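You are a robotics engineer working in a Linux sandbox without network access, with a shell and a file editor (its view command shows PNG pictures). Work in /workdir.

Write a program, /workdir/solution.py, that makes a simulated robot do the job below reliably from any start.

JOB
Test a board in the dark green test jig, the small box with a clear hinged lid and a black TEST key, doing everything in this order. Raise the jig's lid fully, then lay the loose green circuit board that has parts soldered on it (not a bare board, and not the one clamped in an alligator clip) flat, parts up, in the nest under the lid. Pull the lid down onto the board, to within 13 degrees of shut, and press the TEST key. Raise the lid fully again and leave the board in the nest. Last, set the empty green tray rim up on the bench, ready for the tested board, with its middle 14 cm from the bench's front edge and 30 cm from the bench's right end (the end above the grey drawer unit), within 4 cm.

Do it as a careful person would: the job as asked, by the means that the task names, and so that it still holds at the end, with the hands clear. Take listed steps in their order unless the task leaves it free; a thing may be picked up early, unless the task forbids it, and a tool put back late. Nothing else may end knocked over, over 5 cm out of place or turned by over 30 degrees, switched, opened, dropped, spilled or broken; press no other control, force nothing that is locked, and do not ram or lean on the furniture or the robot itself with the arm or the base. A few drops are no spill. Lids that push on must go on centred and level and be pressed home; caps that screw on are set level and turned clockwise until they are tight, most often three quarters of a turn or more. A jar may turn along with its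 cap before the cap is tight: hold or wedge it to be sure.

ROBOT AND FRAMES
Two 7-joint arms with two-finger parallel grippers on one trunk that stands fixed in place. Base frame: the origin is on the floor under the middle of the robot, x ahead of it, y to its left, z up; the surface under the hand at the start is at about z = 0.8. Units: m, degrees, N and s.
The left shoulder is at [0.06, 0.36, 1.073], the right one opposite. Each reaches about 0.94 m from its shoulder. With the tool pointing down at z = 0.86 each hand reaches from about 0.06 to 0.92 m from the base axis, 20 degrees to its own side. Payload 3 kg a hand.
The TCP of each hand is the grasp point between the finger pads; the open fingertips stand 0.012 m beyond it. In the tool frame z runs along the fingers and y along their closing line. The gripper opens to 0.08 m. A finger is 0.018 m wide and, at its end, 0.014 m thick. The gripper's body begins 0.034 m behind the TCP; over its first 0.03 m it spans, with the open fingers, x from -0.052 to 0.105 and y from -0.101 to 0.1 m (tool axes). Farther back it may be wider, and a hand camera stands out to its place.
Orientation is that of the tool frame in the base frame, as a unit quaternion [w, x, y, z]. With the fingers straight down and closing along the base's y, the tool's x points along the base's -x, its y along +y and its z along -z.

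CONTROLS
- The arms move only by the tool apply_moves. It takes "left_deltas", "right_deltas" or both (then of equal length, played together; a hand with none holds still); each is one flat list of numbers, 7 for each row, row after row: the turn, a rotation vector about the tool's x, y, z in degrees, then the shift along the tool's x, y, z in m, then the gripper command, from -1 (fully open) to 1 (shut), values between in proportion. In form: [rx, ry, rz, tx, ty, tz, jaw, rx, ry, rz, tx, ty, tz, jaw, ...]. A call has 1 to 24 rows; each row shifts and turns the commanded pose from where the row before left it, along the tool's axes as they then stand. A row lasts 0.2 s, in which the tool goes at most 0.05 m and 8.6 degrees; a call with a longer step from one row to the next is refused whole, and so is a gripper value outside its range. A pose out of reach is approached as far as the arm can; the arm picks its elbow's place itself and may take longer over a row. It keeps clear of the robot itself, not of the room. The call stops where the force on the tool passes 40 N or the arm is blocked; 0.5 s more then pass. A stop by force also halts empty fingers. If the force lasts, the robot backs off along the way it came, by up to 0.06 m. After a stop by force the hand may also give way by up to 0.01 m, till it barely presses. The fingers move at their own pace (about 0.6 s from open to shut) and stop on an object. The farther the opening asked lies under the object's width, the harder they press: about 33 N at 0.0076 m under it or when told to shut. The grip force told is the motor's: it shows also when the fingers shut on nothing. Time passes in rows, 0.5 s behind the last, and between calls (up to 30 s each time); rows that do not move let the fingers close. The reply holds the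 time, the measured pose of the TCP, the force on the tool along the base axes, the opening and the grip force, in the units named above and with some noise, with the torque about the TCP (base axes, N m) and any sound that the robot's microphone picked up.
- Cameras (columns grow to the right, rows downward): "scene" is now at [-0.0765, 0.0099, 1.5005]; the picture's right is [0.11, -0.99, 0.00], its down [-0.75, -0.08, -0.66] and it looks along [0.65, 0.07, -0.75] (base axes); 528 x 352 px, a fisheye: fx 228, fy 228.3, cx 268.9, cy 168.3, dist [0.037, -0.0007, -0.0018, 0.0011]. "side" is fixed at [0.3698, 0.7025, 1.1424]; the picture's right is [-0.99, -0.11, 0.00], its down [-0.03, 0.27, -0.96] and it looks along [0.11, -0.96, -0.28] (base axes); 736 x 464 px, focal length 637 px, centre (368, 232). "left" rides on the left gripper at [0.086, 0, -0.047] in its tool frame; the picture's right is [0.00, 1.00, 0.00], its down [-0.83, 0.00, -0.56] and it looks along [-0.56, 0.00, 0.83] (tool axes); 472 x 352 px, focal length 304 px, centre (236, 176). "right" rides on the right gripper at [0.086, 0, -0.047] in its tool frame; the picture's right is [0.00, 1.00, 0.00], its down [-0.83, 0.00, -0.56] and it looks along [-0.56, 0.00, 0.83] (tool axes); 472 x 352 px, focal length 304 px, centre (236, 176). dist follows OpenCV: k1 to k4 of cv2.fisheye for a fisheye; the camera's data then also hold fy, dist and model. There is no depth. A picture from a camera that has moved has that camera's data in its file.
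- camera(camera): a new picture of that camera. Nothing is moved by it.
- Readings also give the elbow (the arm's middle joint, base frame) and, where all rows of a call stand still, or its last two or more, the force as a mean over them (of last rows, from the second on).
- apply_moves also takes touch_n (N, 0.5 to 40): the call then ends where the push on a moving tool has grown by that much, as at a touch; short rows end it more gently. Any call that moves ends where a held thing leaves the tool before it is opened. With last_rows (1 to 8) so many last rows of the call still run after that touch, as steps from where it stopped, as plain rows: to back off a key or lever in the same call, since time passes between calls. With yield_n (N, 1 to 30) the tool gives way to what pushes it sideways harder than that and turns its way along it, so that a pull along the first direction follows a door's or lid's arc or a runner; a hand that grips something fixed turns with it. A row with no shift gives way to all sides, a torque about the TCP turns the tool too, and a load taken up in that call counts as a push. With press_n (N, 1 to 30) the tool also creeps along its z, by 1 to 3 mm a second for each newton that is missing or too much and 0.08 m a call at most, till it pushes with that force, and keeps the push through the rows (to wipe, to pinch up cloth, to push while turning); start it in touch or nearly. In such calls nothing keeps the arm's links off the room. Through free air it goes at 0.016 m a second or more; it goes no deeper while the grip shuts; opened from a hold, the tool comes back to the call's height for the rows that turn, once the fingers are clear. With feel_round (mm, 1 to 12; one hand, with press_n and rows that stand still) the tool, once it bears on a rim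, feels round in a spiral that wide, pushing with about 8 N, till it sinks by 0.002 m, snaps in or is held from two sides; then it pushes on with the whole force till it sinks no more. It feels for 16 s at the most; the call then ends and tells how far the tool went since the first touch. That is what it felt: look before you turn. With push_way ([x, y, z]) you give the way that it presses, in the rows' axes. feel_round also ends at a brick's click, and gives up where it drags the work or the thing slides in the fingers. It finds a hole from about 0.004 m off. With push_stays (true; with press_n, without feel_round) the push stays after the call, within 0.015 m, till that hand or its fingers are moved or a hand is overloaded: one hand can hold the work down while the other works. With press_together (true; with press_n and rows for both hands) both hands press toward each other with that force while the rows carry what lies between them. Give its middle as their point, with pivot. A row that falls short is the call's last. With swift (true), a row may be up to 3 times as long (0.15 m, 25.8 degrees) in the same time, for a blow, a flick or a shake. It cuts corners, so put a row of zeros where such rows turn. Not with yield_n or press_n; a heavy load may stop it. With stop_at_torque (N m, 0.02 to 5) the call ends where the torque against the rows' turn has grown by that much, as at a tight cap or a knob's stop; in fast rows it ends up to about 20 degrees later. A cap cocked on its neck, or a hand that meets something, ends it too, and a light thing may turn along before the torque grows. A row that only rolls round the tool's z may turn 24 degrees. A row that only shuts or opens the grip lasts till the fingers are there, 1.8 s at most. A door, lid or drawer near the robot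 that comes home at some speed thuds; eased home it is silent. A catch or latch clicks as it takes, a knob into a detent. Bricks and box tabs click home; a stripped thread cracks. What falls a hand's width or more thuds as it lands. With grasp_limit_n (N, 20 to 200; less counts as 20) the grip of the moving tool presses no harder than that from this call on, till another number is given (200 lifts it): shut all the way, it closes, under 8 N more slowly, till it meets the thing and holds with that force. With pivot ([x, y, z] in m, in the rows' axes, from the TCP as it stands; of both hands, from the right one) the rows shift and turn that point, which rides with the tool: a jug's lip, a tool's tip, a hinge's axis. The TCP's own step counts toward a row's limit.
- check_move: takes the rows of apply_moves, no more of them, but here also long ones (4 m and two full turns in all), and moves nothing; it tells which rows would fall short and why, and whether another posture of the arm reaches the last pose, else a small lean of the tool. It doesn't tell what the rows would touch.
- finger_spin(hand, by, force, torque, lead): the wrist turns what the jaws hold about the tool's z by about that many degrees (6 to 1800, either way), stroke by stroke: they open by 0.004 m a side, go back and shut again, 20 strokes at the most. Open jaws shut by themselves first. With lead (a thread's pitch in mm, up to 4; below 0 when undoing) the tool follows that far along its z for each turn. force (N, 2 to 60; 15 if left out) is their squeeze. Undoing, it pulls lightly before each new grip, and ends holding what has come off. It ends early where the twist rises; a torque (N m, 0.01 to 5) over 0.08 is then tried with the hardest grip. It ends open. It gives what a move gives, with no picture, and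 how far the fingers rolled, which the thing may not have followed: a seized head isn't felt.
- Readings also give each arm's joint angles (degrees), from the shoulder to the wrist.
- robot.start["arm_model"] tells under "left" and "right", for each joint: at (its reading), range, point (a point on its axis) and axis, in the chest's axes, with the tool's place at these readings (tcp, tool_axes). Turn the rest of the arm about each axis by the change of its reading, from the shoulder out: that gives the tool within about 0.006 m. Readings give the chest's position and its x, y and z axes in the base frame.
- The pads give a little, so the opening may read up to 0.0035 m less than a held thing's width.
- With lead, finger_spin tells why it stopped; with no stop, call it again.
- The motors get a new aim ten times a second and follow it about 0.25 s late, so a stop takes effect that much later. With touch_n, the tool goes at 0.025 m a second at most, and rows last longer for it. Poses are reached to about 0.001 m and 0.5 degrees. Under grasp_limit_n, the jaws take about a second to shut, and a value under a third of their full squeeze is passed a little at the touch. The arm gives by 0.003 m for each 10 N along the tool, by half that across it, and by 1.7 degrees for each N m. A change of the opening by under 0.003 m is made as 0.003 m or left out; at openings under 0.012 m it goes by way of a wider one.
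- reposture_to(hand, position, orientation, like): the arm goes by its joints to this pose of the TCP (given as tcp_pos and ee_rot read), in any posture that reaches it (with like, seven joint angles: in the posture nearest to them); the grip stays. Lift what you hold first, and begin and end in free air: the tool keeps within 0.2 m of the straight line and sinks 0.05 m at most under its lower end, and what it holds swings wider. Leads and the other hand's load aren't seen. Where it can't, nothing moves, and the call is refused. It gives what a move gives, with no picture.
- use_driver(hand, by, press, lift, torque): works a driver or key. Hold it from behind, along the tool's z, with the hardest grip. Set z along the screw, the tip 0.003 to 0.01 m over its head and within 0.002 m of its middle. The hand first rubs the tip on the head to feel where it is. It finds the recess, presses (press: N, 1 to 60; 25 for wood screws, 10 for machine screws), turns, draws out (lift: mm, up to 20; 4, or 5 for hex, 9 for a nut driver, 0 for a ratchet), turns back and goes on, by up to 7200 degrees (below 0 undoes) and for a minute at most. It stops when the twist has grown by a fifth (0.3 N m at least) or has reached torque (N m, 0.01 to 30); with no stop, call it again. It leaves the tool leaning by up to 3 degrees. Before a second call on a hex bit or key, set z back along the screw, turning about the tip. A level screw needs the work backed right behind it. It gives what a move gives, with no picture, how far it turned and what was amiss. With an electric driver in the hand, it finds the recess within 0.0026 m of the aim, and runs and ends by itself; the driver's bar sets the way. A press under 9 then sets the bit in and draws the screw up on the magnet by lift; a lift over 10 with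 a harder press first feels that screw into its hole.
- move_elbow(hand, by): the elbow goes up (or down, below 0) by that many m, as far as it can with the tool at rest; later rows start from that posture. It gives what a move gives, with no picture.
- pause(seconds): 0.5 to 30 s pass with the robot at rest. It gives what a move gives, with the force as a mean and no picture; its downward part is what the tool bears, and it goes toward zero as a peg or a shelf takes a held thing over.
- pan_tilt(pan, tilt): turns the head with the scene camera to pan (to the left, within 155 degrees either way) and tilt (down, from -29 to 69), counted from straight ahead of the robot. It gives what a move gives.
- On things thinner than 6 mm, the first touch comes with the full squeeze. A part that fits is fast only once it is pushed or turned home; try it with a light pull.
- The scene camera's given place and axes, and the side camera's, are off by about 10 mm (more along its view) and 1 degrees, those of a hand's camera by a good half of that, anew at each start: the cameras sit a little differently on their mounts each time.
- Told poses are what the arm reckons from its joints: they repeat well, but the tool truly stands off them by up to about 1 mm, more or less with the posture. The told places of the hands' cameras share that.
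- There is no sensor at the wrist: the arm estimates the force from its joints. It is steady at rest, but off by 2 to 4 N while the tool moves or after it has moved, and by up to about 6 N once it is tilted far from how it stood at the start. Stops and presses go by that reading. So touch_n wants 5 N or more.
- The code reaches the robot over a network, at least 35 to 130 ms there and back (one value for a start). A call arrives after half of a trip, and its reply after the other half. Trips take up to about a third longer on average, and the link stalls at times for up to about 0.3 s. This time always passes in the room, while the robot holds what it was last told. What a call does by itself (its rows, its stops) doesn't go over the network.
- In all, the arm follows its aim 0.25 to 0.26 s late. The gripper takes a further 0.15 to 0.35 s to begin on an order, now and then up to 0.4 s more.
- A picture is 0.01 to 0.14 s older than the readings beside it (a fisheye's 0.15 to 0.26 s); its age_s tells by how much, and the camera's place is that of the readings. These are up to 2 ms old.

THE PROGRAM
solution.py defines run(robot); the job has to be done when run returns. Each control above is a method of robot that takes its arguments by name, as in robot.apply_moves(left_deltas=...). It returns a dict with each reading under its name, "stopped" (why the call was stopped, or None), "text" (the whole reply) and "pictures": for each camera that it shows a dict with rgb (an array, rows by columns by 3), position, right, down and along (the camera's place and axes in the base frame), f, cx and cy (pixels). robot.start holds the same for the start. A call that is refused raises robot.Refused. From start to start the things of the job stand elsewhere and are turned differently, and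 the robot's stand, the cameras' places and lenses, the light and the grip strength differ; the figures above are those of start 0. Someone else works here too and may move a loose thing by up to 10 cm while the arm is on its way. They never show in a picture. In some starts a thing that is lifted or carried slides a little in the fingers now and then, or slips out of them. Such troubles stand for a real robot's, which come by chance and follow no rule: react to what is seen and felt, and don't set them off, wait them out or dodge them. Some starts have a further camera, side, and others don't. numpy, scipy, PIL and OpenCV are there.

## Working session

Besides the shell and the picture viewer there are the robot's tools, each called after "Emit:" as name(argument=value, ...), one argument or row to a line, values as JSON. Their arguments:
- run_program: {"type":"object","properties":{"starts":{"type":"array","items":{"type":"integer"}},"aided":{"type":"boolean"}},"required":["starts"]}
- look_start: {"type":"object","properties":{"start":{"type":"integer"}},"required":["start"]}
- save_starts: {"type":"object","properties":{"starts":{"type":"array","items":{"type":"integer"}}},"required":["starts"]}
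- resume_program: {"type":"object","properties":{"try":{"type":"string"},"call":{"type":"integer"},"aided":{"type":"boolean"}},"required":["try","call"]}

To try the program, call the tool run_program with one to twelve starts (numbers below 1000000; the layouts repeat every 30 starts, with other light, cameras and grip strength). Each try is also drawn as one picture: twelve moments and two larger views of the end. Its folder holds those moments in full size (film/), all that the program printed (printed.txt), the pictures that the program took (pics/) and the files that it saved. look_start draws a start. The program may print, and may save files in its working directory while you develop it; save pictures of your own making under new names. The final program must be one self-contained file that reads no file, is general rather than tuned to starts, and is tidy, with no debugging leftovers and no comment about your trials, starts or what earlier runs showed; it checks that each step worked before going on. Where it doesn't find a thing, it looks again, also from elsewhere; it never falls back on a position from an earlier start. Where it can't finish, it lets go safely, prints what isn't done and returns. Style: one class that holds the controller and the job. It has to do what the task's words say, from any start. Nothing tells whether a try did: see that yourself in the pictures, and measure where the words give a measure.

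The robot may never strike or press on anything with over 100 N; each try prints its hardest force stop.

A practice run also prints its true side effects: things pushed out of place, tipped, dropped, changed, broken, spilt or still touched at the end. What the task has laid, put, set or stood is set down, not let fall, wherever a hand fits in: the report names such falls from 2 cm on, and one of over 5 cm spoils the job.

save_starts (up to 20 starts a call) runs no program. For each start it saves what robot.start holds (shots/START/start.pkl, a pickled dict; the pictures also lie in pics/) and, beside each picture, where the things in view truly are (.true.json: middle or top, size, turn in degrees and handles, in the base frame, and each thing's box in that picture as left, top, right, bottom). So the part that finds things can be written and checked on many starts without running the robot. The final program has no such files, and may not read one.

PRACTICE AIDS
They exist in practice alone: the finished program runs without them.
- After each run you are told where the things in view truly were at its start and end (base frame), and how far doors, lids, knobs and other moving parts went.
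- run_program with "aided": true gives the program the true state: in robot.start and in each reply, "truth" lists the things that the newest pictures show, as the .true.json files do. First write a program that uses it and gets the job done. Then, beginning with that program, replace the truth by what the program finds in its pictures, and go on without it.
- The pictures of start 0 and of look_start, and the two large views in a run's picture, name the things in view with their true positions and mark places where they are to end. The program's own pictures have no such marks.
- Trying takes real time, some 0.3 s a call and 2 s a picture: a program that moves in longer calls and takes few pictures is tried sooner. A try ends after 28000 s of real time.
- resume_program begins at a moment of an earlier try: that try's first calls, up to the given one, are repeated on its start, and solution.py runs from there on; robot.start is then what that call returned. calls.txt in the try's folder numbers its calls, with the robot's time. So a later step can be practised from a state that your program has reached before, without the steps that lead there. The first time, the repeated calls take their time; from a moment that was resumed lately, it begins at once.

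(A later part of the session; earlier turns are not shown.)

Emit:
run_program(
  starts=[39,45,69,75,99,105,53,83,33,36],
  aided=true,
)

```text
start 39: the program ran to its end; ended at 232 s after 133 calls; force stops 0; side effects: none; picture: runs/023_start39/film.png
truly, at the start (base frame, m): test jig lid middle [0.595, -0.06, 0.851], turned to -0.0 degrees (shut 0.0, open 100.0); finished circuit board middle [0.59, 0.25, 0.805], turned -90.0 degrees; test jig nest top [0.596, -0.06, 0.841], turned -90.0 degrees; test key middle [0.53, -0.095, 0.822], slid to -0.0 (shut 0.0, open 0.002); green pass tray middle [0.405, 0.039, 0.807], turned -130.0 degrees; workbench middle [0.7, 0.45, 0.4], turned -90.0 degrees; board test jig plug middle [0.585, -0.338, 0.838], turned 180.0 degrees; reflow hot plate plug middle [0.695, -0.338, 0.838], turned 180.0 degrees; alligator clip lever middle [0.626, 0.338, 0.863], turned to -0.1 degrees (shut 0.0, open 22.0); hot plate switch middle [0.542, 0.092, 0.83], turned to -12.0 degrees (shut -12.0, open 12.0); alligator clip middle [0.634, 0.338, 0.86], turned to 0.0 degrees (shut 0.0, open 90.0); reflow hot plate middle [0.61, 0.13, 0.836], turned -90.0 degrees; antistatic brush middle [0.518, 0.135, 0.808], turned -90.0 degrees; board test jig cord middle [0.585, -0.215, 0.818]; helping hands bar middle [0.656, 0.398, 0.867], turned to 0.0 degrees (shut 0.0, open 35.0); tweezers middle [0.567, 0.385, 0.804], turned -90.0 degrees
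truly, at the end (base frame, m): test jig lid middle [0.639, -0.06, 0.887], turned to 98.5 degrees (shut 0.0, open 100.0); finished circuit board middle [0.598, -0.061, 0.843], turned -90.0 degrees; test jig nest top [0.598, -0.06, 0.841], turned -90.0 degrees; green pass tray middle [0.389, -0.101, 0.807], turned -130.0 degrees; workbench middle [0.7, 0.45, 0.4], turned -90.0 degrees; soldering iron middle [0.577, 0.508, 0.939], turned 4.0 degrees; iron rest middle [0.607, 0.552, 0.899], turned -90.0 degrees; board test jig plug middle [0.585, -0.338, 0.838], turned 180.0 degrees; helping hands bar middle [0.656, 0.398, 0.867], turned to 0.0 degrees (shut 0.0, open 35.0); alligator clip lever middle [0.626, 0.338, 0.863], turned to -0.1 degrees (shut 0.0, open 22.0); solder paste syringe middle [0.6, 0.372, 0.815], turned -90.0 degrees; alligator clip middle [0.634, 0.338, 0.86], turned to 0.0 degrees (shut 0.0, open 90.0); helping hands stand middle [0.665, 0.392, 0.833], turned -90.0 degrees; silicone work mat middle [0.66, 0.45, 0.806], turned -90.0 degrees; reflow hot plate plug middle [0.695, -0.338, 0.838], turned 180.0 degrees; board test jig cord middle [0.586, -0.215, 0.818]
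truly, parts that move: test jig lid turns from 0 (shut) to 100 (open) degrees: -0 at the start, -0 to 100 on the way, 98.5 at the end; test key slides from 0 (shut) to 2 (open) mm: -0 at the start, -0 to 1.5 on the way, -0 at the end; alligator clip lever turns from 0 (shut) to 22 (open) degrees: -0.1 at the start, -0.1 to -0.1 on the way, -0.1 at the end; hot plate switch turns from -12 (shut) to 12 (open) degrees: -12 at the start, -12 to -12 on the way, -12 at the end; alligator clip turns from 0 (shut) to 90 (open) degrees: 0 at the start, 0 to 0 on the way, 0 at the end; helping hands bar turns from 0 (shut) to 35 (open) degrees: 0 at the start, 0 to 0 on the way, 0 at the end; alligator clip lever turns from -3 (shut) to 22 (open) degrees: -0.2 at the start, -0.2 to -0.2 on the way, -0.2 at the end; cleaner start key slides from 0 (shut) to 2 (open) mm: -0 at the start, -0 to -0 on the way, -0 at the end
The board is tested and lies in the open jig; the tray stands ready.

start 45: the program ran to its end; ended at 290 s after 170 calls; force stops 0; side effects: none; picture: runs/023_start45/film.png
truly, at the start (base frame, m): test jig lid middle [0.595, -0.11, 0.851], turned to -0.0 degrees (shut 0.0, open 100.0); finished circuit board middle [0.59, 0.2, 0.805], turned -90.0 degrees; test jig nest top [0.596, -0.11, 0.841], turned -90.0 degrees; test key middle [0.53, -0.145, 0.822], slid to -0.0 (shut 0.0, open 0.002); green pass tray middle [0.399, -0.066, 0.807], turned -74.0 degrees; workbench middle [0.7, 0.4, 0.4], turned -90.0 degrees; alligator clip lever middle [0.626, 0.288, 0.863], turned to -0.1 degrees (shut 0.0, open 22.0); alligator clip middle [0.634, 0.288, 0.86], turned to 0.0 degrees (shut 0.0, open 90.0); reflow hot plate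 middle [0.61, 0.08, 0.836], turned -90.0 degrees; board test jig plug middle [0.585, -0.388, 0.838], turned -180.0 degrees; helping hands bar middle [0.656, 0.348, 0.867], turned to 0.0 degrees (shut 0.0, open 35.0); hot plate switch middle [0.542, 0.042, 0.83], turned to -12.0 degrees (shut -12.0, open 12.0); reflow hot plate plug middle [0.695, -0.388, 0.838], turned 180.0 degrees; antistatic brush middle [0.518, 0.085, 0.808], turned -90.0 degrees; cleaner lid middle [0.844, 0.05, 0.899], turned to -0.0 degrees (shut 0.0, open 105.0); solder paste syringe middle [0.6, 0.322, 0.815], turned -90.0 degrees
truly, at the end (base frame, m): test jig lid middle [0.64, -0.112, 0.887], turned to 99.7 degrees (shut 0.0, open 100.0); finished circuit board middle [0.598, -0.111, 0.843], turned -91.0 degrees; test jig nest top [0.598, -0.111, 0.841], turned -91.0 degrees; test key middle [0.531, -0.145, 0.822], slid to -0.0 (shut 0.0, open 0.002); green pass tray middle [0.389, -0.149, 0.807], turned -74.0 degrees; workbench middle [0.7, 0.4, 0.4], turned -90.0 degrees; soldering iron middle [0.577, 0.459, 0.939], turned 4.0 degrees; prototype circuit board middle [0.583, 0.404, 0.851], turned -88.0 degrees; iron rest middle [0.607, 0.502, 0.899], turned -90.0 degrees; board test jig plug middle [0.585, -0.388, 0.838], turned -180.0 degrees; bare circuit board middle [0.532, 0.397, 0.803], turned 90.0 degrees; tweezers arm middle [0.569, 0.334, 0.807], turned to -0.0 degrees (shut 0.0, open 2.0); helping hands bar middle [0.656, 0.348, 0.867], turned to 0.0 degrees (shut 0.0, open 35.0); tweezers middle [0.567, 0.335, 0.804], turned -90.0 degrees; solder paste syringe middle [0.6, 0.322, 0.815], turned -90.0 degrees; alligator clip lever middle [0.626, 0.288, 0.863], turned to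 -0.1 degrees (shut 0.0, open 22.0)
truly, parts that move: test jig lid turns from 0 (shut) to 100 (open) degrees: -0 at the start, -0 to 100 on the way, 99.7 at the end; test key slides from 0 (shut) to 2 (open) mm: -0 at the start, -0 to 1.5 on the way, -0 at the end; alligator clip lever turns from 0 (shut) to 22 (open) degrees: -0.1 at the start, -0.1 to -0.1 on the way, -0.1 at the end; alligator clip turns from 0 (shut) to 90 (open) degrees: 0 at the start, 0 to 0 on the way, 0 at the end; helping hands bar turns from 0 (shut) to 35 (open) degrees: 0 at the start, 0 to 0 on the way, 0 at the end; hot plate switch turns from -12 (shut) to 12 (open) degrees: -12 at the start, -12 to -12 on the way, -12 at the end; cleaner lid turns from 0 (shut) to 105 (open) degrees: -0 at the start, -0 to -0 on the way, -0 at the end; syringe plunger slides from 0 (shut) to 27 (open) mm: 0 at the start, 0 to 0 on the way, 0 at the end
The board is tested and lies in the open jig; the tray stands ready.

start 69: the program ran to its end; ended at 256 s after 149 calls; force stops 0; side effects: none; picture: runs/023_start69/film.png
truly, at the start (base frame, m): test jig lid middle [0.595, -0.06, 0.851], turned to -0.0 degrees (shut 0.0, open 100.0); finished circuit board middle [0.59, 0.25, 0.805], turned -90.0 degrees; test jig nest top [0.596, -0.06, 0.841], turned -90.0 degrees; test key middle [0.53, -0.095, 0.822], slid to -0.0 (shut 0.0, open 0.002); green pass tray middle [0.405, 0.039, 0.807], turned -130.0 degrees; workbench middle [0.7, 0.45, 0.4], turned -90.0 degrees; board test jig plug middle [0.585, -0.338, 0.838], turned 180.0 degrees; reflow hot plate middle [0.61, 0.13, 0.836], turned -90.0 degrees; board test jig cord middle [0.585, -0.215, 0.818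]; alligator clip lever middle [0.626, 0.338, 0.863], turned to -0.1 degrees (shut 0.0, open 22.0); alligator clip middle [0.634, 0.338, 0.86], turned to 0.0 degrees (shut 0.0, open 90.0); hot plate switch middle [0.542, 0.092, 0.83], turned to -12.0 degrees (shut -12.0, open 12.0); reflow hot plate plug middle [0.695, -0.338, 0.838], turned 180.0 degrees; antistatic brush middle [0.518, 0.135, 0.808], turned -90.0 degrees; helping hands bar middle [0.656, 0.398, 0.867], turned to 0.0 degrees (shut 0.0, open 35.0); tweezers middle [0.567, 0.385, 0.804], turned -90.0 degrees
truly, at the end (base frame, m): test jig lid middle [0.638, -0.061, 0.887], turned to 98.4 degrees (shut 0.0, open 100.0); finished circuit board middle [0.597, -0.061, 0.843], turned -89.0 degrees; test jig nest top [0.596, -0.061, 0.841], turned -90.0 degrees; green pass tray middle [0.392, -0.1, 0.807], turned -130.0 degrees; workbench middle [0.7, 0.45, 0.4], turned -90.0 degrees; soldering iron middle [0.577, 0.508, 0.939], turned 4.0 degrees; prototype circuit board middle [0.583, 0.454, 0.851], turned -88.0 degrees; bare circuit board middle [0.532, 0.447, 0.803], turned 90.0 degrees; iron rest middle [0.607, 0.552, 0.899], turned -90.0 degrees; board test jig plug middle [0.585, -0.338, 0.838], turned 180.0 degrees; helping hands bar middle [0.656, 0.398, 0.867], turned to 0.0 degrees (shut 0.0, open 35.0); alligator clip lever middle [0.626, 0.338, 0.863], turned to -0.1 degrees (shut 0.0, open 22.0); solder paste syringe middle [0.6, 0.372, 0.815], turned -90.0 degrees; alligator clip middle [0.634, 0.338, 0.86], turned to 0.0 degrees (shut 0.0, open 90.0); helping hands stand middle [0.665, 0.392, 0.833], turned -90.0 degrees; silicone work mat middle [0.66, 0.45, 0.806], turned -90.0 degrees
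truly, parts that move: test jig lid turns from 0 (shut) to 100 (open) degrees: -0 at the start, -0 to 100 on the way, 98.4 at the end; test key slides from 0 (shut) to 2 (open) mm: -0 at the start, -0 to 1.5 on the way, -0 at the end; alligator clip lever turns from 0 (shut) to 22 (open) degrees: -0.1 at the start, -0.1 to -0.1 on the way, -0.1 at the end; alligator clip turns from 0 (shut) to 90 (open) degrees: 0 at the start, 0 to 0 on the way, 0 at the end; hot plate switch turns from -12 (shut) to 12 (open) degrees: -12 at the start, -12 to -12 on the way, -12 at the end; helping hands bar turns from 0 (shut) to 35 (open) degrees: 0 at the start, 0 to 0 on the way, 0 at the end; syringe plunger slides from 0 (shut) to 27 (open) mm: 0 at the start, 0 to 0 on the way, 0 at the end; tweezers arm turns from 0 (shut) to 2 (open) degrees: -0 at the start, -0 to -0 on the way, -0 at the end
The board is tested and lies in the open jig; the tray stands ready.

start 75: the program ran to its end; ended at 240 s after 141 calls; force stops 1, the hardest at 40 N; side effects: none; picture: runs/023_start75/film.png
truly, at the start (base frame, m): test jig lid middle [0.595, -0.11, 0.851], turned to -0.0 degrees (shut 0.0, open 100.0); finished circuit board middle [0.59, 0.2, 0.805], turned -90.0 degrees; test jig nest top [0.596, -0.11, 0.841], turned -90.0 degrees; test key middle [0.53, -0.145, 0.822], slid to -0.0 (shut 0.0, open 0.002); green pass tray middle [0.399, -0.066, 0.807], turned -74.0 degrees; workbench middle [0.7, 0.4, 0.4], turned -90.0 degrees; cleaner lid middle [0.844, 0.05, 0.899], turned to -0.0 degrees (shut 0.0, open 105.0); reflow hot plate middle [0.61, 0.08, 0.836], turned -90.0 degrees; board test jig plug middle [0.585, -0.388, 0.838],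 turned 180.0 degrees; cleaner tank middle [0.84, 0.05, 0.87], turned -90.0 degrees; board test jig cord middle [0.585, -0.265, 0.818]; alligator clip lever middle [0.626, 0.288, 0.863], turned to -0.1 degrees (shut 0.0, open 22.0); alligator clip middle [0.634, 0.288, 0.86], turned to 0.0 degrees (shut 0.0, open 90.0); hot plate switch middle [0.542, 0.042, 0.83], turned to -12.0 degrees (shut -12.0, open 12.0); cleaner start key middle [0.775, 0.005, 0.822], slid to -0.0 (shut 0.0, open 0.002); ultrasonic cleaner middle [0.84, 0.05, 0.823], turned -90.0 degrees
truly, at the end (base frame, m): test jig lid middle [0.639, -0.111, 0.887], turned to 99.4 degrees (shut 0.0, open 100.0); finished circuit board middle [0.597, -0.111, 0.843], turned -90.0 degrees; test jig nest top [0.596, -0.111, 0.841], turned -90.0 degrees; green pass tray middle [0.391, -0.148, 0.807], turned -74.0 degrees; workbench middle [0.7, 0.4, 0.4], turned -90.0 degrees; soldering iron middle [0.577, 0.458, 0.939], turned 4.0 degrees; prototype circuit board middle [0.583, 0.404, 0.851], turned -88.0 degrees; iron rest middle [0.607, 0.502, 0.899], turned -90.0 degrees; board test jig plug middle [0.585, -0.388, 0.838], turned 180.0 degrees; bare circuit board middle [0.532, 0.397, 0.803], turned 90.0 degrees; helping hands bar middle [0.656, 0.348, 0.867], turned to 0.0 degrees (shut 0.0, open 35.0); tweezers middle [0.567, 0.335, 0.804], turned -90.0 degrees; solder paste syringe middle [0.6, 0.322, 0.815], turned -90.0 degrees; alligator clip lever middle [0.626, 0.288, 0.863], turned to -0.1 degrees (shut 0.0, open 22.0); alligator clip middle [0.634, 0.288, 0.86], turned to 0.0 degrees (shut 0.0, open 90.0); reflow hot plate plug middle [0.695, -0.388, 0.838], turned 180.0 degrees
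truly, parts that move: test jig lid turns from 0 (shut) to 100 (open) degrees: -0 at the start, -0 to 100 on the way, 99.4 at the end; test key slides from 0 (shut) to 2 (open) mm: -0 at the start, -0 to 1.5 on the way, -0 at the end; cleaner lid turns from 0 (shut) to 105 (open) degrees: -0 at the start, -0 to -0 on the way, -0 at the end; alligator clip lever turns from 0 (shut) to 22 (open) degrees: -0.1 at the start, -0.1 to -0.1 on the way, -0.1 at the end; alligator clip turns from 0 (shut) to 90 (open) degrees: 0 at the start, 0 to 0 on the way, 0 at the end; hot plate switch turns from -12 (shut) to 12 (open) degrees: -12 at the start, -12 to -12 on the way, -12 at the end; cleaner start key slides from 0 (shut) to 2 (open) mm: -0 at the start, -0 to -0 on the way, -0 at the end; helping hands bar turns from 0 (shut) to 35 (open) degrees: 0 at the start, 0 to 0 on the way, 0 at the end
The board is tested and lies in the open jig; the tray stands ready.

start 99: the program ran to its end; ended at 242 s after 137 calls; force stops 0; side effects: none; picture: runs/023_start99/film.png
truly, at the start (base frame, m): test jig lid middle [0.595, -0.06, 0.851], turned to -0.0 degrees (shut 0.0, open 100.0); finished circuit board middle [0.59, 0.25, 0.805], turned -90.0 degrees; test jig nest top [0.596, -0.06, 0.841], turned -90.0 degrees; test key middle [0.53, -0.095, 0.822], slid to -0.0 (shut 0.0, open 0.002); green pass tray middle [0.405, 0.039, 0.807], turned -130.0 degrees; workbench middle [0.7, 0.45, 0.4], turned -90.0 degrees; alligator clip lever middle [0.626, 0.338, 0.863], turned to -0.1 degrees (shut 0.0, open 22.0); alligator clip middle [0.634, 0.338, 0.86], turned to 0.0 degrees (shut 0.0, open 90.0); reflow hot plate middle [0.61, 0.13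, 0.836], turned -90.0 degrees; hot plate switch middle [0.542, 0.092, 0.83], turned to -12.0 degrees (shut -12.0, open 12.0); board test jig plug middle [0.585, -0.338, 0.838], turned 180.0 degrees; board test jig cord middle [0.585, -0.215, 0.818]; antistatic brush middle [0.518, 0.135, 0.808], turned -90.0 degrees; helping hands bar middle [0.656, 0.398, 0.867], turned to 0.0 degrees (shut 0.0, open 35.0); tweezers middle [0.567, 0.385, 0.804], turned -90.0 degrees; reflow hot plate plug middle [0.695, -0.338, 0.838], turned 180.0 degrees
truly, at the end (base frame, m): test jig lid middle [0.638, -0.061, 0.887], turned to 98.5 degrees (shut 0.0, open 100.0); finished circuit board middle [0.596, -0.06, 0.843], turned -89.0 degrees; test jig nest top [0.596, -0.061, 0.841], turned -90.0 degrees; test key middle [0.53, -0.096, 0.822], slid to -0.0 (shut 0.0, open 0.002); green pass tray middle [0.387, -0.101, 0.807], turned -130.0 degrees; workbench middle [0.7, 0.45, 0.4], turned -90.0 degrees; soldering iron middle [0.577, 0.508, 0.939], turned 4.0 degrees; prototype circuit board middle [0.583, 0.454, 0.851], turned -88.0 degrees; bare circuit board middle [0.532, 0.447, 0.803], turned 90.0 degrees; iron rest middle [0.607, 0.552, 0.899], turned -90.0 degrees; board test jig plug middle [0.585, -0.338, 0.838], turned 180.0 degrees; helping hands bar middle [0.656, 0.398, 0.867], turned to 0.0 degrees (shut 0.0, open 35.0); alligator clip lever middle [0.626, 0.338, 0.863], turned to -0.1 degrees (shut 0.0, open 22.0); solder paste syringe middle [0.6, 0.372, 0.815], turned -90.0 degrees; alligator clip middle [0.634, 0.338, 0.86], turned to 0.0 degrees (shut 0.0, open 90.0); helping hands stand middle [0.665, 0.392, 0.833], turned -90.0 degrees
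truly, parts that move: test jig lid turns from 0 (shut) to 100 (open) degrees: -0 at the start, -0 to 100 on the way, 98.5 at the end; test key slides from 0 (shut) to 2 (open) mm: -0 at the start, -0 to 1.5 on the way, -0 at the end; alligator clip lever turns from 0 (shut) to 22 (open) degrees: -0.1 at the start, -0.1 to -0.1 on the way, -0.1 at the end; alligator clip turns from 0 (shut) to 90 (open) degrees: 0 at the start, 0 to 0 on the way, 0 at the end; hot plate switch turns from -12 (shut) to 12 (open) degrees: -12 at the start, -12 to -12 on the way, -12 at the end; helping hands bar turns from 0 (shut) to 35 (open) degrees: 0 at the start, 0 to 0 on the way, 0 at the end; alligator clip lever turns from -3 (shut) to 22 (open) degrees: -0.2 at the start, -0.2 to -0.2 on the way, -0.2 at the end; cleaner start key slides from 0 (shut) to 2 (open) mm: -0 at the start, -0 to -0 on the way, -0 at the end
The board is tested and lies in the open jig; the tray stands ready.

start 105: the program ran to its end; ended at 254 s after 140 calls; force stops 0; side effects: none; picture: runs/023_start105/film.png
truly, at the start (base frame, m): test jig lid middle [0.595, -0.11, 0.851], turned to -0.0 degrees (shut 0.0, open 100.0); finished circuit board middle [0.59, 0.2, 0.805], turned -90.0 degrees; test jig nest top [0.596, -0.11, 0.841], turned -90.0 degrees; test key middle [0.53, -0.145, 0.822], slid to -0.0 (shut 0.0, open 0.002); green pass tray middle [0.399, -0.066, 0.807], turned -74.0 degrees; workbench middle [0.7, 0.4, 0.4], turned -90.0 degrees; reflow hot plate middle [0.61, 0.08, 0.836], turned -90.0 degrees; hot plate switch middle [0.542, 0.042, 0.83], turned to -12.0 degrees (shut -12.0, open 12.0); alligator clip lever middle [0.626, 0.288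, 0.863], turned to -0.1 degrees (shut 0.0, open 22.0); antistatic brush middle [0.518, 0.085, 0.808], turned -90.0 degrees; alligator clip middle [0.634, 0.288, 0.86], turned to 0.0 degrees (shut 0.0, open 90.0); board test jig plug middle [0.585, -0.388, 0.838], turned -180.0 degrees; helping hands bar middle [0.656, 0.348, 0.867], turned to 0.0 degrees (shut 0.0, open 35.0); tweezers middle [0.567, 0.335, 0.804], turned -90.0 degrees; solder paste syringe middle [0.6, 0.322, 0.815], turned -90.0 degrees; tweezers arm middle [0.569, 0.334, 0.807], turned to -0.0 degrees (shut 0.0, open 2.0)
truly, at the end (base frame, m): test jig lid middle [0.639, -0.108, 0.887], turned to 99.4 degrees (shut 0.0, open 100.0); finished circuit board middle [0.597, -0.108, 0.843], turned -89.0 degrees; test jig nest top [0.596, -0.109, 0.841], turned -89.0 degrees; green pass tray middle [0.402, -0.155, 0.807], turned -74.0 degrees; workbench middle [0.7, 0.4, 0.4], turned -90.0 degrees; soldering iron middle [0.577, 0.459, 0.939], turned 4.0 degrees; iron rest middle [0.607, 0.502, 0.899], turned -90.0 degrees; board test jig plug middle [0.585, -0.388, 0.838], turned 180.0 degrees; helping hands bar middle [0.656, 0.348, 0.867], turned to 0.0 degrees (shut 0.0, open 35.0); solder paste syringe middle [0.6, 0.322, 0.815], turned -90.0 degrees; alligator clip lever middle [0.626, 0.288, 0.863], turned to -0.1 degrees (shut 0.0, open 22.0); alligator clip middle [0.634, 0.288, 0.86], turned to 0.0 degrees (shut 0.0, open 90.0); reflow hot plate plug middle [0.695, -0.388, 0.838], turned 180.0 degrees; board test jig cord middle [0.586, -0.264, 0.818]; iron cord middle [0.586, 0.736, 0.851]; silicone work mat middle [0.66, 0.4, 0.806], turned -90.0 degrees
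truly, parts that move: test jig lid turns from 0 (shut) to 100 (open) degrees: -0 at the start, -0 to 100 on the way, 99.4 at the end; test key slides from 0 (shut) to 2 (open) mm: -0 at the start, -0 to 1.5 on the way, -0 at the end; hot plate switch turns from -12 (shut) to 12 (open) degrees: -12 at the start, -12 to -12 on the way, -12 at the end; alligator clip lever turns from 0 (shut) to 22 (open) degrees: -0.1 at the start, -0.1 to -0.1 on the way, -0.1 at the end; alligator clip turns from 0 (shut) to 90 (open) degrees: 0 at the start, 0 to 0 on the way, 0 at the end; helping hands bar turns from 0 (shut) to 35 (open) degrees: 0 at the start, 0 to 0 on the way, 0 at the end; tweezers arm turns from 0 (shut) to 2 (open) degrees: -0 at the start, -0 to -0 on the way, -0 at the end; syringe plunger slides from 0 (shut) to 27 (open) mm: 0 at the start, 0 to 0 on the way, 0 at the end
The board is tested and lies in the open jig; the tray stands ready.

start 53: the program ran to its end; ended at 285 s after 171 calls; force stops 1, the hardest at 40 N; side effects: none; picture: runs/023_start53/film.png
truly, at the start (base frame, m): test jig lid middle [0.645, -0.16, 0.851], turned to -0.0 degrees (shut 0.0, open 100.0); finished circuit board middle [0.64, 0.15, 0.805], turned -90.0 degrees; test jig nest top [0.646, -0.16, 0.841], turned -90.0 degrees; test key middle [0.58, -0.195, 0.822], slid to -0.0 (shut 0.0, open 0.002); green pass tray middle [0.435, -0.111, 0.807], turned -123.0 degrees; workbench middle [0.75, 0.35, 0.4], turned -90.0 degrees; board test jig plug middle [0.635, -0.438, 0.838], turned -180.0 degrees; hot plate switch middle [0.592, -0.008, 0.83], turned to -12.0 degrees (shut -12.0, open 12.0); board test jig cord middle [0.635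, -0.314, 0.818]; antistatic brush middle [0.568, 0.035, 0.808], turned -90.0 degrees; reflow hot plate plug middle [0.745, -0.438, 0.838], turned 180.0 degrees; reflow hot plate middle [0.66, 0.03, 0.836], turned -90.0 degrees; board test jig middle [0.635, -0.16, 0.827], turned -90.0 degrees; alligator clip middle [0.684, 0.238, 0.86], turned to 0.0 degrees (shut 0.0, open 90.0); ultrasonic cleaner plug middle [0.855, -0.438, 0.838], turned -180.0 degrees; tweezers middle [0.617, 0.285, 0.804], turned -90.0 degrees
truly, at the end (base frame, m): test jig lid middle [0.693, -0.155, 0.887], turned to 100.0 degrees (shut 0.0, open 100.0); finished circuit board middle [0.651, -0.155, 0.843], turned -89.0 degrees; test jig nest top [0.65, -0.156, 0.841], turned -89.0 degrees; test key middle [0.585, -0.192, 0.822], slid to -0.0 (shut 0.0, open 0.002); green pass tray middle [0.439, -0.193, 0.807], turned -123.0 degrees; workbench middle [0.75, 0.35, 0.4], turned -90.0 degrees; soldering iron middle [0.627, 0.409, 0.939], turned 4.0 degrees; board test jig plug middle [0.635, -0.438, 0.838], turned 180.0 degrees; iron rest middle [0.657, 0.452, 0.899], turned -90.0 degrees; prototype circuit board middle [0.633, 0.354, 0.851], turned -88.0 degrees; alligator clip middle [0.671, 0.351, 0.855], turned to -0.0 degrees (shut 0.0, open 90.0); iron cord middle [0.636, 0.686, 0.851]; board test jig cord middle [0.638, -0.312, 0.82]; tweezers arm middle [0.619, 0.284, 0.807], turned to -0.0 degrees (shut 0.0, open 2.0); helping hands bar middle [0.706, 0.298, 0.867], turned to 0.0 degrees (shut 0.0, open 35.0); solder paste syringe middle [0.65, 0.272, 0.815], turned -90.0 degrees
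truly, parts that move: test jig lid turns from 0 (shut) to 100 (open) degrees: -0 at the start, -0 to 100 on the way, 100 at the end; test key slides from 0 (shut) to 2 (open) mm: -0 at the start, -0 to 1.5 on the way, -0 at the end; hot plate switch turns from -12 (shut) to 12 (open) degrees: -12 at the start, -12 to -12 on the way, -12 at the end; alligator clip turns from 0 (shut) to 90 (open) degrees: 0 at the start, 0 to 0 on the way, -0 at the end; alligator clip lever turns from -3 (shut) to 22 (open) degrees: -0.2 at the start, -0.2 to -0.2 on the way, -0.2 at the end; cleaner start key slides from 0 (shut) to 2 (open) mm: -0 at the start, -0 to -0 on the way, -0 at the end; cleaner lid turns from 0 (shut) to 105 (open) degrees: -0 at the start, -0 to -0 on the way, -0 at the end; syringe plunger slides from 0 (shut) to 27 (open) mm: 0 at the start, 0 to 0 on the way, 0 at the end
The board is tested and lies in the open jig; the tray stands ready.

start 83: the program ran to its end; ended at 228 s after 134 calls; force stops 0; side effects: none; picture: runs/023_start83/film.png
truly, at the start (base frame, m): test jig lid middle [0.645, -0.16, 0.851], turned to -0.0 degrees (shut 0.0, open 100.0); finished circuit board middle [0.64, 0.15, 0.805], turned -90.0 degrees; test jig nest top [0.646, -0.16, 0.841], turned -90.0 degrees; test key middle [0.58, -0.195, 0.822], slid to -0.0 (shut 0.0, open 0.002); green pass tray middle [0.435, -0.111, 0.807], turned -123.0 degrees; workbench middle [0.75, 0.35, 0.4], turned -90.0 degrees; board test jig plug middle [0.635, -0.438, 0.838], turned 180.0 degrees; board test jig cord middle [0.635, -0.315, 0.818]; reflow hot plate plug middle [0.745, -0.438, 0.838], turned 180.0 degrees; board test jig middle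 [0.635, -0.16, 0.827], turned -90.0 degrees; reflow hot plate middle [0.66, 0.03, 0.836], turned -90.0 degrees; alligator clip lever middle [0.676, 0.238, 0.863], turned to -0.1 degrees (shut 0.0, open 22.0); alligator clip middle [0.684, 0.238, 0.86], turned to 0.0 degrees (shut 0.0, open 90.0); hot plate switch middle [0.592, -0.008, 0.83], turned to -12.0 degrees (shut -12.0, open 12.0); reflow hot plate cord middle [0.75, -0.197, 0.81]; antistatic brush middle [0.568, 0.035, 0.808], turned -90.0 degrees
truly, at the end (base frame, m): test jig lid middle [0.694, -0.156, 0.887], turned to 100.0 degrees (shut 0.0, open 100.0); finished circuit board middle [0.651, -0.158, 0.843], turned -86.0 degrees; test jig nest top [0.651, -0.159, 0.841], turned -86.0 degrees; test key middle [0.587, -0.198, 0.822], slid to -0.0 (shut 0.0, open 0.002); green pass tray middle [0.441, -0.189, 0.807], turned -123.0 degrees; workbench middle [0.75, 0.35, 0.4], turned -90.0 degrees; soldering iron middle [0.627, 0.408, 0.939], turned 4.0 degrees; board test jig plug middle [0.635, -0.438, 0.838], turned 180.0 degrees; iron rest middle [0.657, 0.452, 0.899], turned -90.0 degrees; prototype circuit board middle [0.633, 0.354, 0.851], turned -88.0 degrees; bare circuit board middle [0.582, 0.347, 0.803], turned 90.0 degrees; iron cord middle [0.636, 0.686, 0.851]; board test jig cord middle [0.64, -0.314, 0.818]; tweezers arm middle [0.619, 0.284, 0.807], turned to -0.0 degrees (shut 0.0, open 2.0); tweezers middle [0.617, 0.285, 0.804], turned -90.0 degrees; helping hands bar middle [0.706, 0.298, 0.867], turned to 0.0 degrees (shut 0.0, open 35.0)
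truly, parts that move: test jig lid turns from 0 (shut) to 100 (open) degrees: -0 at the start, -0 to 100 on the way, 100 at the end; test key slides from 0 (shut) to 2 (open) mm: -0 at the start, -0 to 1.5 on the way, -0 at the end; alligator clip lever turns from 0 (shut) to 22 (open) degrees: -0.1 at the start, -0.1 to -0.1 on the way, -0.1 at the end; alligator clip turns from 0 (shut) to 90 (open) degrees: 0 at the start, 0 to 0 on the way, 0 at the end; hot plate switch turns from -12 (shut) to 12 (open) degrees: -12 at the start, -12 to -12 on the way, -12 at the end; alligator clip lever turns from -3 (shut) to 22 (open) degrees: -0.2 at the start, -0.2 to -0.2 on the way, -0.2 at the end; cleaner start key slides from 0 (shut) to 2 (open) mm: -0 at the start, -0 to -0 on the way, -0 at the end; cleaner lid turns from 0 (shut) to 105 (open) degrees: -0 at the start, -0 to -0 on the way, -0 at the end
The board is tested and lies in the open jig; the tray stands ready.

start 33: the program ran to its end; ended at 264 s after 151 calls; force stops 0; side effects: none; picture: runs/023_start33/film.png
truly, at the start (base frame, m): test jig lid middle [0.645, -0.06, 0.851], turned to -0.0 degrees (shut 0.0, open 100.0); finished circuit board middle [0.64, 0.25, 0.805], turned -90.0 degrees; test jig nest top [0.646, -0.06, 0.841], turned -90.0 degrees; test key middle [0.58, -0.095, 0.822], slid to -0.0 (shut 0.0, open 0.002); green pass tray middle [0.45, 0.016, 0.807], turned 11.0 degrees; workbench middle [0.75, 0.45, 0.4], turned -90.0 degrees; board test jig plug middle [0.635, -0.338, 0.838], turned 180.0 degrees; reflow hot plate middle [0.66, 0.13, 0.836], turned -90.0 degrees; alligator clip lever middle [0.676, 0.338, 0.863], turned to -0.1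 degrees (shut 0.0, open 22.0); board test jig cord middle [0.635, -0.215, 0.818]; alligator clip middle [0.684, 0.338, 0.86], turned to 0.0 degrees (shut 0.0, open 90.0); hot plate switch middle [0.592, 0.092, 0.83], turned to -12.0 degrees (shut -12.0, open 12.0); helping hands bar middle [0.706, 0.398, 0.867], turned to 0.0 degrees (shut 0.0, open 35.0); cleaner lid middle [0.894, 0.1, 0.899], turned to -0.0 degrees (shut 0.0, open 105.0); reflow hot plate plug middle [0.745, -0.338, 0.838], turned 180.0 degrees; antistatic brush middle [0.568, 0.135, 0.808], turned -90.0 degrees
truly, at the end (base frame, m): test jig lid middle [0.691, -0.057, 0.887], turned to 100.0 degrees (shut 0.0, open 100.0); finished circuit board middle [0.649, -0.056, 0.843], turned -89.0 degrees; test jig nest top [0.648, -0.057, 0.841], turned -89.0 degrees; green pass tray middle [0.439, -0.096, 0.807], turned 9.0 degrees; workbench middle [0.75, 0.45, 0.4], turned -90.0 degrees; soldering iron middle [0.627, 0.508, 0.939], turned 4.0 degrees; iron rest middle [0.657, 0.552, 0.899], turned -90.0 degrees; board test jig plug middle [0.635, -0.338, 0.838], turned 180.0 degrees; alligator clip lever middle [0.676, 0.338, 0.863], turned to -0.1 degrees (shut 0.0, open 22.0); solder paste syringe middle [0.65, 0.372, 0.815], turned -90.0 degrees; helping hands bar middle [0.706, 0.398, 0.867], turned to 0.0 degrees (shut 0.0, open 35.0); alligator clip middle [0.684, 0.338, 0.86], turned to 0.0 degrees (shut 0.0, open 90.0); helping hands stand middle [0.715, 0.392, 0.833], turned -90.0 degrees; silicone work mat middle [0.71, 0.45, 0.806], turned -90.0 degrees; reflow hot plate plug middle [0.745, -0.338, 0.838], turned 180.0 degrees
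truly, parts that move: test jig lid turns from 0 (shut) to 100 (open) degrees: -0 at the start, -0 to 100 on the way, 100 at the end; test key slides from 0 (shut) to 2 (open) mm: -0 at the start, -0 to 1.5 on the way, -0 at the end; alligator clip lever turns from 0 (shut) to 22 (open) degrees: -0.1 at the start, -0.1 to -0.1 on the way, -0.1 at the end; alligator clip turns from 0 (shut) to 90 (open) degrees: 0 at the start, 0 to 0 on the way, 0 at the end; hot plate switch turns from -12 (shut) to 12 (open) degrees: -12 at the start, -12 to -12 on the way, -12 at the end; helping hands bar turns from 0 (shut) to 35 (open) degrees: 0 at the start, 0 to 0 on the way, 0 at the end; cleaner lid turns from 0 (shut) to 105 (open) degrees: -0 at the start, -0 to -0 on the way, -0 at the end; alligator clip lever turns from -3 (shut) to 22 (open) degrees: -0.2 at the start, -0.2 to -0.2 on the way, -0.2 at the end
The board is tested and lies in the open jig; the tray stands ready.

start 36: the program ran to its end; ended at 300 s after 186 calls; force stops 0; side effects: none; picture: runs/023_start36/film.png
truly, at the start (base frame, m): test jig lid middle [0.645, -0.06, 0.851], turned to -0.0 degrees (shut 0.0, open 100.0); finished circuit board middle [0.64, 0.25, 0.805], turned -90.0 degrees; test jig nest top [0.646, -0.06, 0.841], turned -90.0 degrees; test key middle [0.58, -0.095, 0.822], slid to -0.0 (shut 0.0, open 0.002); green pass tray middle [0.435, 0.067, 0.807], turned 112.0 degrees; workbench middle [0.75, 0.45, 0.4], turned -90.0 degrees; alligator clip lever middle [0.676, 0.338, 0.863], turned to -0.1 degrees (shut 0.0, open 22.0); alligator clip middle [0.684, 0.338, 0.86], turned to 0.0 degrees (shut 0.0, open 90.0); hot plate switch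 middle [0.592, 0.092, 0.83], turned to -12.0 degrees (shut -12.0, open 12.0); reflow hot plate middle [0.66, 0.13, 0.836], turned -90.0 degrees; board test jig cord middle [0.635, -0.215, 0.818]; board test jig plug middle [0.635, -0.338, 0.838], turned 180.0 degrees; antistatic brush middle [0.568, 0.135, 0.808], turned -90.0 degrees; tweezers middle [0.617, 0.385, 0.804], turned -90.0 degrees; helping hands bar middle [0.706, 0.398, 0.867], turned to 0.0 degrees (shut 0.0, open 35.0); soldering iron middle [0.627, 0.508, 0.939], turned 4.0 degrees
truly, at the end (base frame, m): test jig lid middle [0.69, -0.057, 0.887], turned to 99.0 degrees (shut 0.0, open 100.0); finished circuit board middle [0.649, -0.057, 0.843], turned -89.0 degrees; test jig nest top [0.648, -0.057, 0.841], turned -89.0 degrees; test key middle [0.583, -0.094, 0.822], slid to -0.0 (shut 0.0, open 0.002); green pass tray middle [0.437, -0.101, 0.807], turned 112.0 degrees; workbench middle [0.75, 0.45, 0.4], turned -90.0 degrees; soldering iron middle [0.627, 0.508, 0.939], turned 4.0 degrees; prototype circuit board middle [0.633, 0.454, 0.851], turned -88.0 degrees; bare circuit board middle [0.582, 0.447, 0.803], turned 90.0 degrees; iron rest middle [0.657, 0.552, 0.899], turned -90.0 degrees; board test jig plug middle [0.635, -0.338, 0.838], turned 180.0 degrees; tweezers arm middle [0.619, 0.384, 0.807], turned to -0.0 degrees (shut 0.0, open 2.0); tweezers middle [0.617, 0.385, 0.804], turned -90.0 degrees; alligator clip lever middle [0.676, 0.338, 0.863], turned to -0.1 degrees (shut 0.0, open 22.0); solder paste syringe middle [0.65, 0.372, 0.815], turned -90.0 degrees; helping hands bar middle [0.706, 0.398, 0.867], turned to 0.0 degrees (shut 0.0, open 35.0)
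truly, parts that move: test jig lid turns from 0 (shut) to 100 (open) degrees: -0 at the start, -0 to 100 on the way, 99 at the end; test key slides from 0 (shut) to 2 (open) mm: -0 at the start, -0 to 1.5 on the way, -0 at the end; alligator clip lever turns from 0 (shut) to 22 (open) degrees: -0.1 at the start, -0.1 to -0.1 on the way, -0.1 at the end; alligator clip turns from 0 (shut) to 90 (open) degrees: 0 at the start, 0 to 0 on the way, 0 at the end; hot plate switch turns from -12 (shut) to 12 (open) degrees: -12 at the start, -12 to -12 on the way, -12 at the end; helping hands bar turns from 0 (shut) to 35 (open) degrees: 0 at the start, 0 to 0 on the way, 0 at the end; alligator clip lever turns from -3 (shut) to 22 (open) degrees: -0.2 at the start, -0.2 to -0.2 on the way, -0.2 at the end; cleaner start key slides from 0 (shut) to 2 (open) mm: -0 at the start, -0 to -0 on the way, -0 at the end
The board is tested and lies in the open jig; the tray stands ready.
```

```bash
cd /workdir && ls && ls runs | tail -20 && wc -l dev/*.py && grep "passed its limit" runs/023_start75/log.txt runs/023_start53/log.txt | cut -c1-400
```

```text
an.sh
ba.py
base.py
bj.sh
build.sh
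c1.py
c10.py
c11.py
c2.py
c3.py
c4.py
c5.py
c6.py
c7.py
c8.py
c9.py
dev
exp.py
hm.py
lg.sh
m.py
mont.py
mounts.pkl
mounts2.pkl
pics
pr.sh
runs
shots
sm.sh
solution.py
start0
t1.py
tab.py
v
xb.sh
020_start24
021_start24
022_start25
022_start26
022_start27
022_start28
022_start29
022_start41
022_start44
022_start50
023_start105
023_start33
023_start36
023_start39
023_start45
023_start53
023_start69
023_start75
023_start83
023_start99
    8 dev/ed.py
  108 dev/p0_head.py
   95 dev/p1_geom.py
  188 dev/p2_vision.py
  150 dev/p3_room.py
  588 dev/p4_job.py
   25 dev/util.py
   14 dev/x_tail.py
  113 dev/z_debug.py
 1289 total
runs/023_start75/log.txt:    #133 t225 apply r 0.4118 -0.1129 0.8166 [16  0  0] o2.4/22 F[-2  1  2] q[ -4  15  34 149 -26  20  38] {'grasp_limit_n': 20} STOP stopped in row 1 (right hand): the force on the tool passed its limit at 40 N (the reading  
runs/023_start53/log.txt:    #153 t252 apply r 0.4103 -0.1507 0.8165 [-33   0   0] o4.3/0 F[ 2 -4 -4] q[-20  15  44 153 -33  19  87] {'grasp_limit_n': 20} STOP stopped in row 1 (right hand): the force on the tool passed its limit at 40 N (the reading  
```

```bash
cd /workdir && cat dev/p0_head.py dev/p1_geom.py
```

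```text
"""Tests a circuit board in the test jig, then sets the pass tray ready.

Everything is found in the hand cameras' pictures by matching small box models. The board's
surroundings leave no room for the grasp that fits into the jig, so the board is first laid
on free bench by one grasp and then taken by its USB socket into the nest.
"""
from itertools import combinations, product
from types import SimpleNamespace

import cv2
import numpy as np
from scipy import ndimage
from scipy.optimize import least_squares
from scipy.spatial.transform import Rotation

MM = 0.001
BENCH_Z = 0.8
DOWN = np.diag([-1.0, 1.0, -1.0])
SIDE = {"left": 1, "right": -1}
OTHER = {"left": "right", "right": "left"}
SHOULDER = np.array([0.06, 0.36])

# The hand, in tool axes; boxes are x, y and z ranges in mm.
FULLY_OPEN = 0.08
CAMERA_AT = np.array([86, 0, -47]) * MM
CAMERA_PITCH = 55.8
PAD_CORNERS = np.array([[9.0, -38.15, 10.05], [9.0, 38.15, 10.05]]) * MM
HAND_BOXES = [
    (-22, 22, -101, 101, -60, -34),
    (-32, 32, -101, 101, -100, -60),
    (-52, -22, -18, 18, -85, -43),
    (22, 85, -8, 8, -85, -58),
    (84, 112, -15, 15, -85, -47),
]

# Things as coloured boxes, drawn in this order.
BLACK, GREY, WHITE, PALE = (35, 32, 32), (135, 135, 120), (215, 215, 210), (185, 175, 150)

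# The board: x toward its slide switch, y toward its USB socket, z up from its underside.
BOARD = [
    ((-11.4, 11.4, -17.6, 17.6, 0, 1), (22, 85, 48)),
    ((-10, -1, -9.3, -6.3, 1, 1.4), GREY),
    ((-6.5, -1, -6.3, 7.5, 1, 1.4), (90, 110, 85)),
    ((-10, -6.5, -6.3, 7.5, 1, 1.4), (65, 80, 60)),
    ((1, 10.4, -9.3, -7.9, 1, 1.4), GREY),
    ((8, 10.4, -7.9, -4.7, 1, 1.4), GREY),
    ((1.3, 6, 11, 15, 1, 1.3), (95, 135, 105)),
    ((0, 6.8, -6.5, 0, 1, 1.2), GREY),
    ((0.9, 5.9, -5.8, -0.8, 1, 1.9), BLACK),
    ((-0.4, 10, -14.9, -12.5, 1, 2), PALE),
    ((7, 9.8, 12.4, 15.7, 1, 2.3), PALE),
    ((-9.8, -0.9, 10.7, 18, 1, 4.2), (105, 92, 80)),
    ((12, 16.2, 5.6, 7.2, 1.5, 3), BLACK),
    ((8.4, 12, 1, 9, 1, 3.4), WHITE),
]
SOCKET_Y = 14.35 * MM

# The jig: origin on its top in the middle of the nest, x toward the hinge.
FENCES = [
    ((-16.3, -12.3, -12, 12, 0, 3.2), PALE),
    ((12.3, 16.3, -14, 0, 0, 3.2), PALE),
    ((-8.2, 8.2, -22.5, -18.5, 0, 3.2), PALE),
    ((-8.2, 8.2, 18.5, 22.5, 0, 3.2), PALE),
]
JIG = [
    ((-64.5, 40.5, -53, 53, -39, 0), (50, 56, 24)),
    ((-65, -65, -10, 41, -28, -10), BLACK),
    ((-65, -65, -6, 37, -24, -14), (170, 340, 350)),
    ((-64.5, 40.5, -53, 53, 0, 0), (45, 80, 58)),
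    ((-60.3, -55.2, -35, 36, 0, 0), GREY),
    ((-7, 7.5, 30.5, 35.5, 0, 0), GREY),
    ((31, 40, -35, -30, 0, 14), BLACK),
    ((31, 40, 30, 35, 0, 14), BLACK),
] + FENCES
JIG_TOP = BENCH_Z + 39 * MM
OPEN_JIG = [(-67, 43, -55, 55, 0, 0), (-18, 18, -24, 24, 0, 3), (39, 62, -36, 36, 0, 92)]
BESIDE_JIG = [(-140, -65, -90, 90, 0, 0), (40, 110, -90, 90, 0, 0),
              (-65, 40, -130, -52, 0, 0), (-65, 40, 52, 130, 0, 0)]
SEAT = np.array([0, 0, 2]) * MM
SEATED = (0.5, 1.3, 1.5, 1.7)  # mm off the nest's middle, by how often the board was bedded in
HINGE = np.array([36, 0, 12]) * MM
KEY = np.array([-68, -35, -17]) * MM
DISPLAY = np.array([-65, 15.5, -19]) * MM
LID_OPEN = 100

TRAY = [((-50, 50, -35, 35, 0, 14), (30, 125, 40)), ((-47, 47, -32, 32, 14, 14), (22, 100, 30))]
TRAY_FROM_CORNER = np.array([0.14, 0.30, 0.0])

# What to search for: the level it is drawn on, limits to its red and blue against its green
# (log ratios), the area of such a patch, and the least score of a match.
A_JIG = SimpleNamespace(model=JIG, z=JIG_TOP, reds=(-0.15, -0.03), blue=1, cm2=(10, 250), score=0.55)
A_BOARD = SimpleNamespace(model=BOARD, z=BENCH_Z + 2 * MM, reds=(-0.15, 0, 0.12), blue=-0.05,
                          cm2=(2, 16), score=0.5)
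A_TRAY = SimpleNamespace(model=TRAY, z=BENCH_Z, reds=(-0.15,), blue=-0.05, cm2=(30, 130), score=0.65)

# The mapped part of the bench.
MAP_MIDDLE, MAP_HALF, CELL = np.array([0.56, 0.0]), np.array([0.36, 0.56]), 2 * MM

# Camera places (x, y, pitch) for a first survey, and more for what that doesn't show.
SURVEY_Z = 1.14
SURVEY = {
    "right": [(0.44, -0.26, 70), (0.36, -0.08, 70), (0.50, -0.10, 74)],
    "left": [(0.36, 0.34, 70), (0.40, 0.14, 70), (0.50, 0.25, 72)],
}
WIDER_SURVEY = {
    "right": [(0.30, -0.25, 80), (0.30, 0.0, 80), (0.54, -0.36, 66), (0.52, 0.04, 66)],
    "left": [(0.30, 0.22, 80), (0.50, 0.05, 68), (0.55, 0.36, 68), (0.42, 0.50, 68)],
}


# Geometry. A pose is x, y, z, then yaw, tilt and roll in degrees from pointing straight down.

def about(axis, degrees):
    return Rotation.from_euler(axis, degrees, degrees=True).as_matrix()


def wrap(degrees, period=360):
    return (degrees + period / 2) % period - period / 2


def frame(at, yaw):
    """A level frame: its origin and its turn about the vertical."""
    return SimpleNamespace(at=np.array(at, float), yaw=float(wrap(yaw)), axes=about("z", yaw))


def placed(base, points):
    return base.at + np.asarray(points) @ base.axes.T


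def within(base, points):
    return (np.asarray(points) - base.at) @ base.axes


def apart(a, b):
    return float(np.linalg.norm(np.asarray(a)[:2] - np.asarray(b)[:2]))


def corners(box):
    return np.array(list(product(box[0:2], box[2:4], box[4:6]))) * MM


def lattice(box):
    """Points all through a box, 6 mm apart at the most."""
    ranges = [np.linspace(a, b, int(abs(b - a) / 6) + 2) for a, b in zip(box[::2], box[1::2])]
    return np.array(list(product(*ranges))) * MM


def attitude(pose):
    return Rotation.from_euler("ZYX", pose[3:], degrees=True).as_matrix() @ DOWN


def pose_with(tool_point, at, yaw, tilt, roll=0):
    """The pose that brings a point of the tool to a place."""
    pose = np.array([0, 0, 0, wrap(yaw), tilt, roll], float)
    pose[:3] = at - attitude(pose) @ tool_point
    return pose


def tip_at(at, yaw, tilt):
    """The pose that brings the fingertips' lowest edge to a place."""
    return pose_with(np.array([9 if tilt < 0 else -9, 0, 12]) * MM, at, yaw, tilt)


def looking_at(target, distance, yaw, pitch):
    eye = target - distance * (about("z", yaw) @ about("y", pitch))[:, 0]
    return pose_with(CAMERA_AT, eye, yaw, pitch - CAMERA_PITCH)


def shifted(pose, by):
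    return pose + np.r_[by, 0, 0, 0]


def raised(pose, by):
    return shifted(pose, [0, 0, by])


def carried(pose, thing, goal):
    """The pose that brings a thing, held at the given pose, to a goal."""
    yaw = wrap(pose[3] + goal.yaw - thing.yaw)
    return np.r_[placed(goal, within(thing, pose[:3])), yaw, pose[4:]]


def subdivide(way, step, turn=7.5):
    poses = [way[0]]
    for start, end in zip(way, way[1:]):
        change = np.abs(end - start)
        count = max(1, int(np.ceil(max(np.linalg.norm(change[:3]) / step, change[3:].sum() / turn))))
        poses.extend(np.linspace(start, end, count + 1)[1:])
    return poses


def deltas(poses, opening):
    """The rows of apply_moves that lead through some poses."""
    rows = []
    for start, end in zip(poses, poses[1:]):
        back = attitude(start).T
        turn = Rotation.from_matrix(back @ attitude(end)).as_rotvec(degrees=True)
        rows.append([*turn, *back @ (end - start)[:3], 1 - 2 * opening / FULLY_OPEN])
    return np.array(rows)


def lid_tab(jig, angle, radius):
    return placed(jig, HINGE + about("y", angle) @ [-radius, 0, 3 * MM])
```

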